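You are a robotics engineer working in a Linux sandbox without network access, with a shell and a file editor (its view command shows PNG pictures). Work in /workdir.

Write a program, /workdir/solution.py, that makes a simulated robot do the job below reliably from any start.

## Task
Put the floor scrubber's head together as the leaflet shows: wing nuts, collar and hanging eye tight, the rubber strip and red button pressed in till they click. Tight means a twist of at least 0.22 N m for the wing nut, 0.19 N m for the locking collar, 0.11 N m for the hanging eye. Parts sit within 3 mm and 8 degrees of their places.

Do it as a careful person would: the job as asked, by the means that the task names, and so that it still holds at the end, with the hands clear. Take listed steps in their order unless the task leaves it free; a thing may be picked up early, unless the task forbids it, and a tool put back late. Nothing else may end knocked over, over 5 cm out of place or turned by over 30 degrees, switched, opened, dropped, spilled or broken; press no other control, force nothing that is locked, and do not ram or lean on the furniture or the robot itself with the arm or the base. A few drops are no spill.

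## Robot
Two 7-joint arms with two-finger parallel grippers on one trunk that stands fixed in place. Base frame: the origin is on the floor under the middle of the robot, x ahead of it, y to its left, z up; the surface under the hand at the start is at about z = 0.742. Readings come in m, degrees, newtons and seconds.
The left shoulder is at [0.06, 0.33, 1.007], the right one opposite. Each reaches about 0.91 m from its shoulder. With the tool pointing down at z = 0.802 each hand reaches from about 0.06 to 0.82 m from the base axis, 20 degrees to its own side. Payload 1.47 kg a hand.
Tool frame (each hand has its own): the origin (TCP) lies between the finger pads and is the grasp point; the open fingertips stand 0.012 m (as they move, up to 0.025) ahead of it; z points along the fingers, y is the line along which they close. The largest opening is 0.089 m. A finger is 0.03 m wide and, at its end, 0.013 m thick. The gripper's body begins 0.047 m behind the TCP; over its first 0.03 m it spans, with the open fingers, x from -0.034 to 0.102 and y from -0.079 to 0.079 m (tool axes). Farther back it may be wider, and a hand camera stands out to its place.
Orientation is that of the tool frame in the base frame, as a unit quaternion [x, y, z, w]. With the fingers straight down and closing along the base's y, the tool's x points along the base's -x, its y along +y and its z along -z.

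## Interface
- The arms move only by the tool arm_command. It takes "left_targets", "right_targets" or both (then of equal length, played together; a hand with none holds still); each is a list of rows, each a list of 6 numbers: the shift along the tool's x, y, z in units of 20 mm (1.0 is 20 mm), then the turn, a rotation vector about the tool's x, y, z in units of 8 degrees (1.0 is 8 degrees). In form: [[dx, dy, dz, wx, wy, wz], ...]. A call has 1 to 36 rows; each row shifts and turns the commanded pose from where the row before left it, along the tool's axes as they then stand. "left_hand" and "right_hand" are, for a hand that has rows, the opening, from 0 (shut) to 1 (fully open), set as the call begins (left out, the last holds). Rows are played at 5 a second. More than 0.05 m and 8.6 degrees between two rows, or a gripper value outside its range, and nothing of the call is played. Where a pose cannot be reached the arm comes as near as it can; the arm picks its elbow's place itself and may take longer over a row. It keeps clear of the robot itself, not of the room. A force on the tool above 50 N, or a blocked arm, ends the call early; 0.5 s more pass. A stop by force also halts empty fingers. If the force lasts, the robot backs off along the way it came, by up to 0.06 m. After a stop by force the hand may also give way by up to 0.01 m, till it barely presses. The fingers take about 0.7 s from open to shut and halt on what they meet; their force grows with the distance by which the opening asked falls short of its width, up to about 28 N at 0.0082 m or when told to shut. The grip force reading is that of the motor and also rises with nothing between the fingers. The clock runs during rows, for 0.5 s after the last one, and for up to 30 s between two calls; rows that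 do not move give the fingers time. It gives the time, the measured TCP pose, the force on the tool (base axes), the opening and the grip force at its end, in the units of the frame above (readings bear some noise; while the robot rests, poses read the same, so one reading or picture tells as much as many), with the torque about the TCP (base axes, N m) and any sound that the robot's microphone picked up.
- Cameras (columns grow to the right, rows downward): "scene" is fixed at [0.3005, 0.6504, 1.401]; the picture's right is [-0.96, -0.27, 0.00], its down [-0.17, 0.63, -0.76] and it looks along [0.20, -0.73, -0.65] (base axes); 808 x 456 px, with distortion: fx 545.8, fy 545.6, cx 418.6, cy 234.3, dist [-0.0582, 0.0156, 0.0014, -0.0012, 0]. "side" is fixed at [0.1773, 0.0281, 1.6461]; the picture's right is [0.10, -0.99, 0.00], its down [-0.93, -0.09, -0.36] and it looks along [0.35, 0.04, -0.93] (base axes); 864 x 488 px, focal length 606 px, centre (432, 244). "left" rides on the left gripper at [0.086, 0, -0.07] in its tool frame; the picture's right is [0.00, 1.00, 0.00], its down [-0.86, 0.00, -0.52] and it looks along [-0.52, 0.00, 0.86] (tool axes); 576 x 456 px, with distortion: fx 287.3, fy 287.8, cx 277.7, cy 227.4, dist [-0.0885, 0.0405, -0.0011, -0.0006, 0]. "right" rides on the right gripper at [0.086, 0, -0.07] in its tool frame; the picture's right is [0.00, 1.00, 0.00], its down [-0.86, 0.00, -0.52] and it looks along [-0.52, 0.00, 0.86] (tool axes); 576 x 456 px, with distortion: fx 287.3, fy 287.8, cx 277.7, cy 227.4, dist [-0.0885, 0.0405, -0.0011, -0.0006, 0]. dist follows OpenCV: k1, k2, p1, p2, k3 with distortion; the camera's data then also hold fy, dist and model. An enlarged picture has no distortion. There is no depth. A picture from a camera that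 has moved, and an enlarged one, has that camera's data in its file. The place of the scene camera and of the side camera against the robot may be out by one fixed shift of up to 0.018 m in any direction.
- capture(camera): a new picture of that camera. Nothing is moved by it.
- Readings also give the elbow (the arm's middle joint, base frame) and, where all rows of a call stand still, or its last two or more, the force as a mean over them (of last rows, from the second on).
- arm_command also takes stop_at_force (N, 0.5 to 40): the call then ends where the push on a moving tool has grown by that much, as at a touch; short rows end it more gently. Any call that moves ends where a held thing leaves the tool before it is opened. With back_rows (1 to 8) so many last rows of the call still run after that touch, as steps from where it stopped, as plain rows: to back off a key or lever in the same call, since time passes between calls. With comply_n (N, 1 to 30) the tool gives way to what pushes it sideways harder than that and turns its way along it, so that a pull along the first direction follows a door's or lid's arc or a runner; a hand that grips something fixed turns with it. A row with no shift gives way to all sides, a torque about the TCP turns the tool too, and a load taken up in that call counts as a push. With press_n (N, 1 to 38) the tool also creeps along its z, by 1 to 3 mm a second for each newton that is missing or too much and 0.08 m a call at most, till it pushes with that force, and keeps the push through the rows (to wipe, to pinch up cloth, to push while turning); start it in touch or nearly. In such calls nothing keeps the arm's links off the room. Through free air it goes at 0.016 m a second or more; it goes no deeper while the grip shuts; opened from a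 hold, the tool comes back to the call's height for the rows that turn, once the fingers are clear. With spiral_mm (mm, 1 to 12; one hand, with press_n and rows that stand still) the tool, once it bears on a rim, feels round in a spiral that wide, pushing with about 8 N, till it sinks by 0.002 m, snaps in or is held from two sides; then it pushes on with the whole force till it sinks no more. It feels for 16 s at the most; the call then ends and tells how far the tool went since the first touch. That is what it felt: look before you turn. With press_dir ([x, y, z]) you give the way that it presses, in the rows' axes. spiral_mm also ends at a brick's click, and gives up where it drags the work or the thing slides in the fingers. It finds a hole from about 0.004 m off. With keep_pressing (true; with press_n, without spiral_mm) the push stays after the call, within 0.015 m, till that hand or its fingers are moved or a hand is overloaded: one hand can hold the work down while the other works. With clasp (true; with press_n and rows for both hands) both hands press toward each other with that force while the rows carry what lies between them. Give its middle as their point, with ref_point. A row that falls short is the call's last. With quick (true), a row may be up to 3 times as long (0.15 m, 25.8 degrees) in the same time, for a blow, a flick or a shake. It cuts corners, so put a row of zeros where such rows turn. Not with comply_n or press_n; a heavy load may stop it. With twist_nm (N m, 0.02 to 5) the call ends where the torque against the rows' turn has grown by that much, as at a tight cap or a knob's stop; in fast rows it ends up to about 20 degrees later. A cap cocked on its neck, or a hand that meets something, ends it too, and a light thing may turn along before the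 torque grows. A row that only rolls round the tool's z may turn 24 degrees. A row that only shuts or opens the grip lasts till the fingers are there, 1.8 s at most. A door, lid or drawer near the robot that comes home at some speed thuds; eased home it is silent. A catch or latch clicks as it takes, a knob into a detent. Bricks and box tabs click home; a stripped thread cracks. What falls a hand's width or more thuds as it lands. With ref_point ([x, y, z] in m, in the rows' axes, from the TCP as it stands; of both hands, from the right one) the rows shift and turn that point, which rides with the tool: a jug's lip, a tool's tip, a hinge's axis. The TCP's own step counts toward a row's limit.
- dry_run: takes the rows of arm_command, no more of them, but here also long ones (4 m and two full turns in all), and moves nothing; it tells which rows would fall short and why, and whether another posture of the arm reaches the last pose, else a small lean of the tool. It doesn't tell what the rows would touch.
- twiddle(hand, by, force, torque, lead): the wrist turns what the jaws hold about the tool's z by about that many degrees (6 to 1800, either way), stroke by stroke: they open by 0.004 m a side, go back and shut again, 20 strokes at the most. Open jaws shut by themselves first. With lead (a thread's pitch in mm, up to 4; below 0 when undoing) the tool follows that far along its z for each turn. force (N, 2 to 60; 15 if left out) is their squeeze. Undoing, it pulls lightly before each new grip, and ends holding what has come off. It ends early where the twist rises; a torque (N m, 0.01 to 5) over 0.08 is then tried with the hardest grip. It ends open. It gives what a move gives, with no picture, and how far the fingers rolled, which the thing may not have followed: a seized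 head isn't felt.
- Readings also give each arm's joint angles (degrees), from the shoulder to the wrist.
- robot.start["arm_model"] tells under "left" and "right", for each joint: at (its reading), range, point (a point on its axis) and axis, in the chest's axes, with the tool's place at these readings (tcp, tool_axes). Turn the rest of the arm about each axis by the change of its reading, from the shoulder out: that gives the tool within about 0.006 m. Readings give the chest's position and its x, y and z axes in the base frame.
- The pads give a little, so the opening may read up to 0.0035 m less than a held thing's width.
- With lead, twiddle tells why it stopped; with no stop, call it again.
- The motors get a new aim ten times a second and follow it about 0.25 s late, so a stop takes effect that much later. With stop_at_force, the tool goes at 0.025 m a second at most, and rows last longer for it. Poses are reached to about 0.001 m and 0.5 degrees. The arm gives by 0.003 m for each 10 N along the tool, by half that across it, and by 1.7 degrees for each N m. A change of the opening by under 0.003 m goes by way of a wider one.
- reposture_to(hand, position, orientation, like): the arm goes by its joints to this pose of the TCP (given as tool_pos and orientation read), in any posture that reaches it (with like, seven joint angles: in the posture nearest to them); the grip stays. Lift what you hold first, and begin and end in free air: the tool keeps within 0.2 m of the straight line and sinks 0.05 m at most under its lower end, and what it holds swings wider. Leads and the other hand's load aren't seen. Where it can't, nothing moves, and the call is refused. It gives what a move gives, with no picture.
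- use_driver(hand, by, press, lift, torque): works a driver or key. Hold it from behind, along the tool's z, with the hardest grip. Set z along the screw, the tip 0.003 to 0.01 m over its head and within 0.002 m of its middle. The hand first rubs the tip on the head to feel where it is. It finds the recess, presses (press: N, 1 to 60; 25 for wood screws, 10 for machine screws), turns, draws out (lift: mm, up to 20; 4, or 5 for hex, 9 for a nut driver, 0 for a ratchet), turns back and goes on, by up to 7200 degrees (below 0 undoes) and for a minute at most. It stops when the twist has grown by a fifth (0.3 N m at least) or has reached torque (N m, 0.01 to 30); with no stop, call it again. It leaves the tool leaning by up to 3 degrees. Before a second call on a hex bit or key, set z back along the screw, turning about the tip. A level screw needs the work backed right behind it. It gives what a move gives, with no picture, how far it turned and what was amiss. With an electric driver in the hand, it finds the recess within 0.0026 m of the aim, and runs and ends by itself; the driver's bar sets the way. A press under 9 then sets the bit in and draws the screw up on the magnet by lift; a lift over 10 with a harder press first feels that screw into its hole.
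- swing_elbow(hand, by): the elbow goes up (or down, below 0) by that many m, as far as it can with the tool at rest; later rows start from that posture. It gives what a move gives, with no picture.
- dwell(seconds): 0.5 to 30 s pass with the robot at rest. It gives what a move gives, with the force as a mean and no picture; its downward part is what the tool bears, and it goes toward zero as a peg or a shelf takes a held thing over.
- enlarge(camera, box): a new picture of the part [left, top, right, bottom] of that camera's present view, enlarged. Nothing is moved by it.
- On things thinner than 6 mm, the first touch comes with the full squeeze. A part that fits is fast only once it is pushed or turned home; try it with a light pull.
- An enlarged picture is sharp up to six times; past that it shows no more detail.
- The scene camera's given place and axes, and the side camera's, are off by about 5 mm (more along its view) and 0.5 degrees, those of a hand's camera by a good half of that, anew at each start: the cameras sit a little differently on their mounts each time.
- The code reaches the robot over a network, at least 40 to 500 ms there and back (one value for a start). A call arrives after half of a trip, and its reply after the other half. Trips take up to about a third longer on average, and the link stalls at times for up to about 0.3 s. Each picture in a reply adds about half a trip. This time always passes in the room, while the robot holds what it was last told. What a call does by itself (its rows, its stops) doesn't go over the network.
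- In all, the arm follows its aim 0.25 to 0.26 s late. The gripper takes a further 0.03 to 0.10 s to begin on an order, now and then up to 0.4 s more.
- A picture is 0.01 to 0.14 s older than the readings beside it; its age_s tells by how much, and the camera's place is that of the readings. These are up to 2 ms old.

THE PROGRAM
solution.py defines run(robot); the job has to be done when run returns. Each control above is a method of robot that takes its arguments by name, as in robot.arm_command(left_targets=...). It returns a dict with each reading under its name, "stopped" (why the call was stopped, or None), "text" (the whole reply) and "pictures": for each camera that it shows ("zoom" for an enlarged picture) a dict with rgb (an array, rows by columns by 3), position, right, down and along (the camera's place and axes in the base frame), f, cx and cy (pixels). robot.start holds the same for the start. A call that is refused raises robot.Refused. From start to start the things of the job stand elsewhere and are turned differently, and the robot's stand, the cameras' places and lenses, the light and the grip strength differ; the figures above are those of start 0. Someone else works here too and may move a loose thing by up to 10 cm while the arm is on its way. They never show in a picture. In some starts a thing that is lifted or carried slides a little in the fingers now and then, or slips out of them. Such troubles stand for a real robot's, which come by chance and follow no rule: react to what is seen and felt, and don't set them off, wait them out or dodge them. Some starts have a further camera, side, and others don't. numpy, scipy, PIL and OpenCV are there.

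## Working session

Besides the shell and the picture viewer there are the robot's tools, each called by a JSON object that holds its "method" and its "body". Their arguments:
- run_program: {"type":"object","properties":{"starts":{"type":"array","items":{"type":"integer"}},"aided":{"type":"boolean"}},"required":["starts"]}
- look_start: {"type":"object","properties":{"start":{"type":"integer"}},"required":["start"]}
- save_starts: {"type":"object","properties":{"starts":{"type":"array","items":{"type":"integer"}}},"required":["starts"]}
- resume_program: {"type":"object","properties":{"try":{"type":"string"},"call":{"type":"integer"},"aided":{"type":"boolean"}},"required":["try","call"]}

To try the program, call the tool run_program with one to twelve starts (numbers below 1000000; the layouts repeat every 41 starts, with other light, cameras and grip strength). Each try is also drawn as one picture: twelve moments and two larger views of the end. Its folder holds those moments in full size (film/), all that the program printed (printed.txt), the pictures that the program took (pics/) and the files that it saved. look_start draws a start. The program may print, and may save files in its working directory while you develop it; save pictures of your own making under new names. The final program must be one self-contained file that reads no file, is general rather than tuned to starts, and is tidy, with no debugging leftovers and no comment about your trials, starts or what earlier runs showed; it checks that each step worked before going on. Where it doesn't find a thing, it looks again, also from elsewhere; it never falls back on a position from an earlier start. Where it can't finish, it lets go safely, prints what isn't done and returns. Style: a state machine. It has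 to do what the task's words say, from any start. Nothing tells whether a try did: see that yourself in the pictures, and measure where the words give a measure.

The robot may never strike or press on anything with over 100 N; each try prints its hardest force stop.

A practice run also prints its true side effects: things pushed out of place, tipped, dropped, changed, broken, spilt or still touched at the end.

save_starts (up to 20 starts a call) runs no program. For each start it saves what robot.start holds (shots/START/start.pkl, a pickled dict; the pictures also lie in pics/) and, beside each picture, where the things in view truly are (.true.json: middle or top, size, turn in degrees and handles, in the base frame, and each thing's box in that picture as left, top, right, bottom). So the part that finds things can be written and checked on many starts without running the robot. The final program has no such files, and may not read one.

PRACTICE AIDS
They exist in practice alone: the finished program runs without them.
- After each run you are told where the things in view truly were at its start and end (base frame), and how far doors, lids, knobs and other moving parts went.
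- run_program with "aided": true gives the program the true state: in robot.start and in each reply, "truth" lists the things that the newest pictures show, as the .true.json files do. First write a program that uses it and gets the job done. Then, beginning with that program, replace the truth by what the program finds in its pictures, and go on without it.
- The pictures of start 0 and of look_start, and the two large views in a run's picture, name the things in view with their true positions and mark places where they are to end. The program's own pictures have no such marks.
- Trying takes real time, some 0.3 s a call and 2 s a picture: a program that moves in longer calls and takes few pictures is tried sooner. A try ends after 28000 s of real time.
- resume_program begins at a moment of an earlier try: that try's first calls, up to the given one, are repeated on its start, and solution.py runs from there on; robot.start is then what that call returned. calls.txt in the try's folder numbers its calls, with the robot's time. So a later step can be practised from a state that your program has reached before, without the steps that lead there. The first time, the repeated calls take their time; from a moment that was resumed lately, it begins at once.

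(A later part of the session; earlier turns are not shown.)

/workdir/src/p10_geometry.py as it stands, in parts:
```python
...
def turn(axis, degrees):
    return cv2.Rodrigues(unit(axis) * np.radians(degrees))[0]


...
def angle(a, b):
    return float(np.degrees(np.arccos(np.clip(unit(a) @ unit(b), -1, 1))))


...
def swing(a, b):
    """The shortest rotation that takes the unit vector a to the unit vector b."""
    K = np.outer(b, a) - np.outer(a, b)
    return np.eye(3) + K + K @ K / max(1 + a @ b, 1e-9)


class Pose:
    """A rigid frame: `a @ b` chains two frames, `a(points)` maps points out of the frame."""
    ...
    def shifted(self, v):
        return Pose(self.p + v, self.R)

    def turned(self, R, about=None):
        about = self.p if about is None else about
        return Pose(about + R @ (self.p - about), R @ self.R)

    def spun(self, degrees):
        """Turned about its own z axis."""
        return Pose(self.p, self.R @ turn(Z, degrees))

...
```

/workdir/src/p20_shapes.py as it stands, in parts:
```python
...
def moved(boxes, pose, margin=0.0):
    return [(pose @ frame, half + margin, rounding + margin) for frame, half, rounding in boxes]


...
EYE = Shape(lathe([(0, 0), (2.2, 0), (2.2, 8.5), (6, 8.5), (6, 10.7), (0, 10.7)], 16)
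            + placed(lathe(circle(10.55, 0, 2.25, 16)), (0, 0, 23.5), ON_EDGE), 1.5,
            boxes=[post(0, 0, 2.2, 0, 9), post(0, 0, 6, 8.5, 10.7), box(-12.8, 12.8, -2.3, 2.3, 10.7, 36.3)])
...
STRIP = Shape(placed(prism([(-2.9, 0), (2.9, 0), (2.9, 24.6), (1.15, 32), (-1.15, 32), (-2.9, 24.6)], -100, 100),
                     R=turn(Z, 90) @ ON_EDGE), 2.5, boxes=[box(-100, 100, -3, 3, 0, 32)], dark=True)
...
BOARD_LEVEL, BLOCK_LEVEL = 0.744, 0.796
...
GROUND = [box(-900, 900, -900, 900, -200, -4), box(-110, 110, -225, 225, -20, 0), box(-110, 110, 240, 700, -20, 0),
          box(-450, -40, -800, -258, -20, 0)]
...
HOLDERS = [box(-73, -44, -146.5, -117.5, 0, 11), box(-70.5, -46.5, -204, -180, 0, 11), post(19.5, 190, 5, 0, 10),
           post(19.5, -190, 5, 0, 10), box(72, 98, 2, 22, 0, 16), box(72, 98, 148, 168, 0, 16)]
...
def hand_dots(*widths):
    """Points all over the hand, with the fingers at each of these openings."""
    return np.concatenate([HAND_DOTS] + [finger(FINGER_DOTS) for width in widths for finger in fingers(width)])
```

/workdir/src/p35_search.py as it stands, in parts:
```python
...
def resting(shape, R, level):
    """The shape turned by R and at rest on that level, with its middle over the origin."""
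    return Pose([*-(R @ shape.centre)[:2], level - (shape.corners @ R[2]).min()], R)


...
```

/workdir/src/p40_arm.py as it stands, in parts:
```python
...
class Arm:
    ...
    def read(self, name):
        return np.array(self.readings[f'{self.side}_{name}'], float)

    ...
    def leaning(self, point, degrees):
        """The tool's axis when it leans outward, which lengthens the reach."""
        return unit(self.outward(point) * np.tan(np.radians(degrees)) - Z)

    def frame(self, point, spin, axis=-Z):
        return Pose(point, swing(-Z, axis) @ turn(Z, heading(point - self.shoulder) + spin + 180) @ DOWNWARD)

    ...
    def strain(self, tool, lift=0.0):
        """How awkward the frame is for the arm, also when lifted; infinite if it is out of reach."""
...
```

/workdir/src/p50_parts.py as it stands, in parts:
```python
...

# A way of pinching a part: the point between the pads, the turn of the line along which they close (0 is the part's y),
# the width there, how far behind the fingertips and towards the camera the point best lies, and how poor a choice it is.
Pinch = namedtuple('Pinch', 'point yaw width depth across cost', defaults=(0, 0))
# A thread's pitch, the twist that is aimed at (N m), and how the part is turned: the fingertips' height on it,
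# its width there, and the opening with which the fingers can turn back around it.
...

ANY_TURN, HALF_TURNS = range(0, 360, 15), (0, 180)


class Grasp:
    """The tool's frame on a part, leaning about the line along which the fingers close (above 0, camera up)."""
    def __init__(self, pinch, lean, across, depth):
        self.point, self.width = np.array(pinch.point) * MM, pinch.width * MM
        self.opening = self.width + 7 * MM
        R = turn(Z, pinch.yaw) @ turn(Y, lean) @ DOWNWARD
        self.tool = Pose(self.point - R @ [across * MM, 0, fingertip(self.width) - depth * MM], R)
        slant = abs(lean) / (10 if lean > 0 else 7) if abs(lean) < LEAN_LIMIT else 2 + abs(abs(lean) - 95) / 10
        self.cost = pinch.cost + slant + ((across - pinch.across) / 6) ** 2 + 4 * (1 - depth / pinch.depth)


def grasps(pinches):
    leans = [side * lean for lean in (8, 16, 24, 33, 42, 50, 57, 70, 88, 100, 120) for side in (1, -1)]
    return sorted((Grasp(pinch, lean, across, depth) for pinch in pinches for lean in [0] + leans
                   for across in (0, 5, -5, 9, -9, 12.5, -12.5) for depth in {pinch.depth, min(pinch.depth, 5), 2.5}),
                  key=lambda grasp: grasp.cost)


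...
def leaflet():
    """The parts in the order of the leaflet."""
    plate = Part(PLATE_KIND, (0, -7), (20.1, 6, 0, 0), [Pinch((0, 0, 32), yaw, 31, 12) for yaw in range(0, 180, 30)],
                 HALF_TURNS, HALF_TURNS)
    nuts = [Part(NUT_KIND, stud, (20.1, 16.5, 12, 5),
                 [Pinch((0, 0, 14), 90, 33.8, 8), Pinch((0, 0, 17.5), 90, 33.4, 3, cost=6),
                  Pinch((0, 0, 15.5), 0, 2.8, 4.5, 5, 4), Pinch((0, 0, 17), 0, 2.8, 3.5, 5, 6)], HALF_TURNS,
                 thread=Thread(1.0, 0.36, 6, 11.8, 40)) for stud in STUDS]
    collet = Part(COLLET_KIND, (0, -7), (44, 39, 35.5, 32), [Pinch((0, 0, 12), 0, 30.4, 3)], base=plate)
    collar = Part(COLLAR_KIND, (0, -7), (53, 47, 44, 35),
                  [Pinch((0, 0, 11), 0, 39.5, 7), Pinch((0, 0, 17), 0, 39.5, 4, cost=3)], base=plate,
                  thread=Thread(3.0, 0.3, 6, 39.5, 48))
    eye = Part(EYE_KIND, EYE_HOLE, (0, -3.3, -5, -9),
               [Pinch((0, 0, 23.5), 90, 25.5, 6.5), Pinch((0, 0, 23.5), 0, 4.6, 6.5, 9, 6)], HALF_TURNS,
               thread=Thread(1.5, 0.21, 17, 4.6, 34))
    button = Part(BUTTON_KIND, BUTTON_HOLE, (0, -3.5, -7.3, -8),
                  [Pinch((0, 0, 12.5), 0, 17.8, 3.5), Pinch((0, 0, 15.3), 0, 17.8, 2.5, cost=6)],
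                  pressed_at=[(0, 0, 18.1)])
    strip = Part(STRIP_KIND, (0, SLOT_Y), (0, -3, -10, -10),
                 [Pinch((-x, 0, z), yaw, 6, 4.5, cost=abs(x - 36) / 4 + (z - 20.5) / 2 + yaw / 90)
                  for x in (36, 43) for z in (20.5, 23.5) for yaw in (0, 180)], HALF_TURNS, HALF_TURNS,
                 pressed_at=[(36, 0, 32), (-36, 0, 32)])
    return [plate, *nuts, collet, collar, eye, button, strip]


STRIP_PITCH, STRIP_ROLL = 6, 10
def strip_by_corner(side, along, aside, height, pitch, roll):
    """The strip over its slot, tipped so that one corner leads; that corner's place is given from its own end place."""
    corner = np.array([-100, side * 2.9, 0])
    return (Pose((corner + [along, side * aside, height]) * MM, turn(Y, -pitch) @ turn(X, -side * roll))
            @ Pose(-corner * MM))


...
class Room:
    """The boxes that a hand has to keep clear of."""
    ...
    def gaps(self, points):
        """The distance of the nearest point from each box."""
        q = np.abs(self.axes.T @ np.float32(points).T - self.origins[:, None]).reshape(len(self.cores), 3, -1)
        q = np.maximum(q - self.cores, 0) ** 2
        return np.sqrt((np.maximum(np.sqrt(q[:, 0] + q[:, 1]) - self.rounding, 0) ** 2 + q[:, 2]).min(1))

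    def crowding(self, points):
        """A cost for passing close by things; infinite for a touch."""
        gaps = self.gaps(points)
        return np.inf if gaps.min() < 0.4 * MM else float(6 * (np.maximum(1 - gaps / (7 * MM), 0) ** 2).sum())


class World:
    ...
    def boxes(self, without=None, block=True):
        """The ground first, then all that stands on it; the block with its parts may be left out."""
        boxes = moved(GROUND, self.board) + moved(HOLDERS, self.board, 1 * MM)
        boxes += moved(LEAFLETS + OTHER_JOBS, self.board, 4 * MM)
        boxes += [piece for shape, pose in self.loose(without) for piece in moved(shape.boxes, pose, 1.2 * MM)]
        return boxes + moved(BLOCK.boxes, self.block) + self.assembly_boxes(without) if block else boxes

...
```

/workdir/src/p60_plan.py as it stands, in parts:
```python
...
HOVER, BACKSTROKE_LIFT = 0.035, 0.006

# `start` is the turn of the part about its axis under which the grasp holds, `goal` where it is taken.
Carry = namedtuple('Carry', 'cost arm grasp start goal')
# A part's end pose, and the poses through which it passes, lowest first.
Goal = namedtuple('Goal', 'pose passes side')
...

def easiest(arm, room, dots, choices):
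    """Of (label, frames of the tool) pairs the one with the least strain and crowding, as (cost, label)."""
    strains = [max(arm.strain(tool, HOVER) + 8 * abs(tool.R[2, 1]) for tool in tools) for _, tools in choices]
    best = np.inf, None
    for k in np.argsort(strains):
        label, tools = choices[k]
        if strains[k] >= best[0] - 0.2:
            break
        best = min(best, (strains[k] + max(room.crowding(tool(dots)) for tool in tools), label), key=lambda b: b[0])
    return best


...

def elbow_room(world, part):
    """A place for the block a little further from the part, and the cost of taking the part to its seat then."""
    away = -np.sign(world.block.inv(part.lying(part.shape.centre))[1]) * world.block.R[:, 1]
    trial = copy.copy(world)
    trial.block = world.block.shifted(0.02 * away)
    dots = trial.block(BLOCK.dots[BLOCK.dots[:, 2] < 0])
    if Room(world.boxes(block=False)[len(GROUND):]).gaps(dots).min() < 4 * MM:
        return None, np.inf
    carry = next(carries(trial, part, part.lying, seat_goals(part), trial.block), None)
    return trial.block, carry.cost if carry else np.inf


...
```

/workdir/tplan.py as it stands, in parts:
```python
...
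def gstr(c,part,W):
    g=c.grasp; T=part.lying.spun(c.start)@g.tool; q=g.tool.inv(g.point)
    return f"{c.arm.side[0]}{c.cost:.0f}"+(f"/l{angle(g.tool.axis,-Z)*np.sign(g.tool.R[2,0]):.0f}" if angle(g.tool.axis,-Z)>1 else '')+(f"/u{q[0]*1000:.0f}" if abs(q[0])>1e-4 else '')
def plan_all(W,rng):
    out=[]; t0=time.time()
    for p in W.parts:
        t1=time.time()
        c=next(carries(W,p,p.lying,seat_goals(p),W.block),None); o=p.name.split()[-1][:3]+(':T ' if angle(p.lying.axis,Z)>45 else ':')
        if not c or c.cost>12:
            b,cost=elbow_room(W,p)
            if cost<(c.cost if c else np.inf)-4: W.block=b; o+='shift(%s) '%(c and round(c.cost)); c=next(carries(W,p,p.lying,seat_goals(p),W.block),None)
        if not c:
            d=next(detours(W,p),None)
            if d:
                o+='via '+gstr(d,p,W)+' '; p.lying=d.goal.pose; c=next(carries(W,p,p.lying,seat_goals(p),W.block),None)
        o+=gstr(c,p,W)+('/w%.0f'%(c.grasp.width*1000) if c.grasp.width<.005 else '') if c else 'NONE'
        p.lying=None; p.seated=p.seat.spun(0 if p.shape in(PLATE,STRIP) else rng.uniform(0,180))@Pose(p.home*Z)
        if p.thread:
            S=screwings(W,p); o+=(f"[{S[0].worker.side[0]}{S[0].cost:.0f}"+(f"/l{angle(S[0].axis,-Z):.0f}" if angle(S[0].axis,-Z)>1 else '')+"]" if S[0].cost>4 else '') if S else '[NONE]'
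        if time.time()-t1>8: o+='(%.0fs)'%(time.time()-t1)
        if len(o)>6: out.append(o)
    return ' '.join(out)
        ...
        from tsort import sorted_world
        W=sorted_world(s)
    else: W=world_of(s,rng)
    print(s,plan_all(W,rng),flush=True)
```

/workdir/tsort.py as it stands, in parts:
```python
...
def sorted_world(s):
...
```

View /workdir/v/a.png

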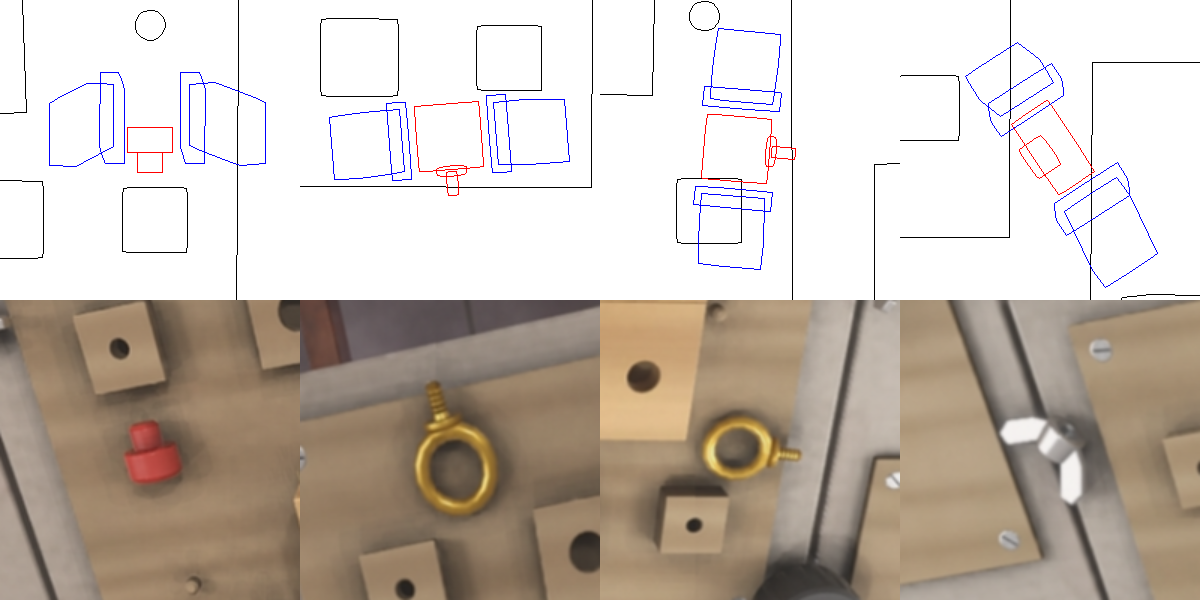

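```bash
cd /workdir && python - <<'EOF'
p='src/p50_parts.py'; s=open(p).read()
a=s.index('# A way of pinching'); b=s.index('# A thread')
s=s[:a]+'''# A way of pinching a part: the point between the pads, the tool's axes, the width there,
# how far behind the fingertips and towards the camera the point best lies, and how poor a choice it is.
Pinch = namedtuple('Pinch', 'point axes width depth across cost', defaults=(0, 0))
'''+s[b:]
s=s.replace("ANY_TURN, HALF_TURNS = range(0, 360, 15), (0, 180)\n","ANY_TURN, HALF_TURNS = range(0, 360, 15), (0, 180)\nACROSS, ALONG = DOWNWARD, turn(Z, 90) @ DOWNWARD\n")
s=s.replace("R = turn(Z, pinch.yaw) @ turn(Y, lean) @ DOWNWARD","R = pinch.axes @ turn(Y, lean)")
s=s.replace("        slant = abs(lean) / (10 if lean > 0 else 7) if abs(lean) < LEAN_LIMIT else 2 + abs(abs(lean) - 95) / 10\n        self.cost = pinch.cost + slant + ((across - pinch.across) / 6) ** 2 + 4 * (1 - depth / pinch.depth)",
"        self.cost = (pinch.cost + max(lean / 10, -lean / 7) + ((across - pinch.across) / 6) ** 2\n                     + 4 * (1 - depth / pinch.depth))")
s=s.replace('''def grasps(pinches):
    leans = [side * lean for lean in (8, 16, 24, 33, 42, 50, 57, 70, 88, 100, 120) for side in (1, -1)]
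    return sorted((Grasp(pinch, lean, across, depth) for pinch in pinches for lean in [0] + leans
                   for across in (0, 5, -5, 9, -9, 12.5, -12.5) for depth in {pinch.depth, min(pinch.depth, 5), 2.5}),
                  key=lambda grasp: grasp.cost)
''','''def grasps(pinches, leans=(0, 8, 16, 24, 33, 42, 50, 57)):
    """All grasps that the pinches allow, best first."""
    return sorted((Grasp(pinch, lean, across, depth) for pinch in pinches for lean in {*leans, *np.negative(leans)}
                   for across in (0, 5, -5, 9, -9, 12.5, -12.5) for depth in {pinch.depth, min(pinch.depth, 5), 2.5}),
                  key=lambda grasp: grasp.cost)


def pinches_from_above(shape, pose):
    """The ways in which upright fingers can close on a shape as it lies, without squeezing it out."""
    pinches = []
    for yaw in range(0, 360, 15):
        axes = pose.R.T @ turn(Z, yaw) @ DOWNWARD
        q = shape.corners @ axes / MM
        ends = [q[side * q[:, 1] > (side * q[:, 1]).max() - 0.5].mean(0) for side in (1, -1)]
        skew = angle(ends[0] - ends[1], Y)
        if skew < 12 and np.ptp(q[:, 1]) < 60:
            pinches.append(Pinch(axes @ np.mean(ends, axis=0), axes, np.ptp(q[:, 1]), 5, cost=skew / 3))
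    return pinches
''')
s=s.replace("[Pinch((0, 0, 32), yaw, 31, 12) for yaw in range(0, 180, 30)],\n                 HALF_TURNS, HALF_TURNS)","\n                 [Pinch((0, 0, 32), turn(Z, yaw) @ ACROSS, 31, 12) for yaw in range(0, 180, 30)], HALF_TURNS, HALF_TURNS)").replace("(20.1, 6, 0, 0), \n","(20.1, 6, 0, 0),\n")
import re
s=re.sub(r"Pinch\((\(0, 0, [\d.]+\)), 90,",r"Pinch(\1, ALONG,",s)
s=re.sub(r"Pinch\((\(0, 0, [\d.]+\)), 0,",r"Pinch(\1, ACROSS,",s)
s=s.replace("Pinch((-x, 0, z), yaw, 6,","Pinch((-x, 0, z), turn(Z, yaw) @ ACROSS, 6,")
s=s.replace("boxes = moved(GROUND, self.board) + moved(HOLDERS","boxes = moved(GROUND, self.board, -1.5 * MM) + moved(HOLDERS")
open(p,'w').write(s)
p='src/p20_shapes.py'; s=open(p).read()
s=s.replace("half + margin, rounding + margin)","half + margin, max(rounding + margin, 0))")
open(p,'w').write(s)

p='src/p60_plan.py'; s=open(p).read()
a=s.index("# `start` is the turn"); b=s.index("# A part's end pose")
s=s[:a]+'''# `start` is the turn of the part about its axis under which the grasp holds, and an outward tilt of the hand.
Carry = namedtuple('Carry', 'cost arm grasp start goal')
'''+s[b:]
a=s.index("def easiest(arm"); b=s.index("def elbow_room")
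s=s[:a]+'''def easiest(arm, room, grasp, choices):
    """Of (cost, label, frames of the tool) the one with the least strain and crowding, as (cost, label)."""
    costs = [cost + max(arm.strain(tool, HOVER) + 8 * abs(tool.R[2, 1]) for tool in tools) for cost, _, tools in choices]
    best, dots = (np.inf, None), hand_dots(round(grasp.width, 3), round(grasp.opening, 3))
    for k in np.argsort(costs):
        _, label, tools = choices[k]
        if costs[k] >= best[0] - 0.2:
            break
        best = min(best, (costs[k] + max(room.crowding(tool(dots)) for tool in tools), label), key=lambda b: b[0])
    return best


def seat_goals(part):
    """The ways in which the part can go into its seat, in the block's frame."""
    seats = [part.seat.spun(yaw) for yaw in part.seatings]
    deep = Pose((part.enough - 1 * MM) * Z)
    if part.shape is STRIP:
        return [Goal(seat, [seat @ deep, seat @ strip_by_corner(side, 4, 0, -1, STRIP_PITCH, STRIP_ROLL)], side)
                for seat in seats for side in (1, -1)]
    return [Goal(seat, [seat @ deep], 0) for seat in seats]


def picking_frame(arm, lying, grasp, start):
    yaw, tilt = start
    pose = lying.spun(yaw)
    tool, point = pose @ grasp.tool, pose(grasp.point)
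    return tool.turned(swing(-Z, arm.leaning(point, tilt)), point) if tilt else tool


def carries(world, lying, part, choice, turns, goals, frame, placings):
    """Ways of taking a part that lies so to one of the goals in a frame, with a choice of grasps; easiest first.

    `placings` keeps what has been worked out about these goals.
    """
    room, ready = Room(world.boxes(without=part)), []
    starts = list(itertools.product(turns, (0, 4) if turns is HALF_TURNS else (0,)))
    for grasp, arm in itertools.product(choice, world.arms):
        while ready and ready[0][0] + ready[0][-1].grasp.cost < 2 * grasp.cost + 2:
            yield heapq.heappop(ready)[-1]
        if placings.get((arm, grasp), (0,))[0] == np.inf:
            continue
        picking, start = easiest(arm, room, grasp, [(start[1] / 2, start, [picking_frame(arm, lying, grasp, start)])
                                                    for start in starts])
        if picking == np.inf:
            continue
        if (arm, grasp) not in placings:
            placings[arm, grasp] = easiest(arm, room, grasp, [(0, goal, [frame @ pose @ grasp.tool for pose in goal.passes])
                                                              for goal in goals])
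        placing, goal = placings[arm, grasp]
        cost = grasp.cost + picking + placing
        if cost < np.inf:
            heapq.heappush(ready, (cost, id(grasp), arm.side, Carry(cost, arm, grasp, start, goal)))
    while ready:
        yield heapq.heappop(ready)[-1]


def carries_to_seat(world, part, lying=None, placings=None):
    return carries(world, lying or part.lying, part, part.grasps, part.alike, seat_goals(part), world.block,
                   {} if placings is None else placings)


def stopovers(world, part):
    """Poses on free patches of the board in which the part could be set down, the most upright first."""
    room = Room(world.boxes(without=part)[len(GROUND):])
    spots = [world.board((x, y, 0)) for x in (-0.075, -0.055, -0.035, 0.0) for y in np.arange(-0.2, 0.21, 0.02)]
    freedom = [min(room.gaps([spot + 5 * MM * Z]).min() - part.shape.radius, 0.03) - 0.03 * abs(spot[1]) - 0.1 * spot[0]
               for spot in spots]
    chosen = []
    for k in np.argsort(freedom)[::-1]:
        if len(chosen) < 3 and all(np.linalg.norm(spots[k] - spot) > 0.05 for spot in chosen):
            chosen.append(spots[k])
    now = angle(part.lying.axis, Z)
    tilts = [way for way, _ in part.kind.ways if way < now + 25 and (way or now < 45 or part.shape is not EYE)]
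    poses = [resting(part.shape, turn(Z, yaw) @ turn(X, tilt), BOARD_LEVEL).shifted(spot * [1, 1, 0])
             for tilt in tilts for spot in chosen for yaw in (-90, -45, -135)[:1 if part.kind.round and not tilt else 3]]
    return [pose for pose in poses if room.gaps(pose(part.shape.dots)).min() > 4 * MM]


def detours(world, part):
    """Ways of taking the part to a stopover: to those from which it can reach its seat first, then to any other."""
    from_above = grasps(pinches_from_above(part.shape, part.lying), (0, 16, 33))
    onward, others = {}, []

    def ways_to(pose):
        goals = [Goal(pose.spun(yaw), [pose.spun(yaw)], 0) for yaw in part.alike]
        ways = [carry for choice, turns in ((part.grasps, part.alike), (from_above, [0]))
                for carry in itertools.islice(carries(world, part.lying, part, choice, turns, goals, Pose(), {}), 2)]
        return sorted(ways, key=lambda carry: carry.cost)

    for pose in stopovers(world, part):
        if next(carries_to_seat(world, part, pose, onward), None):
            yield from ways_to(pose)
        else:
            others.append(pose)
    for pose in others:
        yield from ways_to(pose)


'''+s[b:]
s=s.replace("carry = next(carries(trial, part, part.lying, seat_goals(part), trial.block), None)","carry = next(carries_to_seat(trial, part), None)")
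open(p,'w').write(s)
s=open('tplan.py').read()
s=s.replace("carries(W,p,p.lying,seat_goals(p),W.block)","carries_to_seat(W,p)").replace("T=part.lying.spun(c.start)@g.tool; ","")
s=s.replace('''if abs(q[0])>1e-4 else '')''','''if abs(q[0])>1e-4 else '')+('/tilt' if c.start[1] else '')''')
s=s.replace("o+='via '+gstr(d,p,W)+' '","o+='via '+gstr(d,p,W)+'->t%.0f '%angle(d.goal.pose.axis,Z)")
s=s.replace("        W=sorted_world(s)\n","        W=sorted_world(s)\n        if s==9: W.parts[5].lying.p+=[.0,-.002,.009]\n        if s==29: W.parts[2].lying.p[2]-=.0005\n")
open('tplan.py','w').write(s)
EOF
export OMP_NUM_THREADS=1 OPENBLAS_NUM_THREADS=1; (timeout 500 python tplan.py 5,7,8,9,11,3 > v/o1.txt 2>&1 &  timeout 500 python tplan.py 16,21,27,29,4 > v/o2.txt 2>&1; wait); cat v/o1.txt v/o2.txt
```

```text
5 nut:l0[l5] nut:r3[r5] col:l3/u5[l7/l3] but:T via r16/l57/u12->t63 r8/l-8/u-9(14s) str:l5/u-5
7 pla:l-0 nut:l-0[l5] nut:l7/u9/w3[r5] col:l3/u5[l5] eye:l-0 but:T l20/l-8/u-13 str:l10/u-5
8 pla:l-0 nut:l1/u-5[l5] nut:r2[r6] col:l7/l8[l4] eye:T via l6/l-99->t99 l21/l-42/u-13 but:r4/u-9
9 nut:l5/u5/w3[l5] nut:l0[r5] col:l1[l7/l3] eye:T via l8/l-99/u-5->t99 l22/l-42/u-13 str:l5/u-5/tilt
11 nut:l2/l8[l8/l3] nut:r2[r7] col:r4/l8 col:r2/l8[r8] eye:r6/l16 but:r3/u5 str:shift(None) l12/l-16/tilt
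3 nut:l0[l5] nut:r3/tilt[r5] col:l4/l8 col:r1[r5] eye:r2/l8 str:l9/l-8/u-5
16 nut:l4/u5/w3[l5] nut:r4/l8[r5] col:l4/l8 col:r3/l8[l6] eye:r4/l16 but:r11 str:l8/u-5/tilt
21 nut:l0[l5] nut:l7/l8[r14/l9] col:r8/l24/u-5[l5] eye:T l20/l-42/u-13 but:l5/l8/u5 str:l10/u-5
27 nut:l3/tilt[l5] nut:r1[r5] col:r2[r5] eye:T via r12/l99/u-5->t99 l22/l-42/u-13 str:l6/u-5/tilt
29 nut:l1[l5] nut:T r28/l-50/u-12[r5] col:l1[l5] eye:l3/l8 str:l10/u-5
4 nut:r2/l8[r6] nut:l1[l5] col:r5/l16 col:l3/l8[l6] but:r10/l24/u-9 str:l10/u-5/tilt
```

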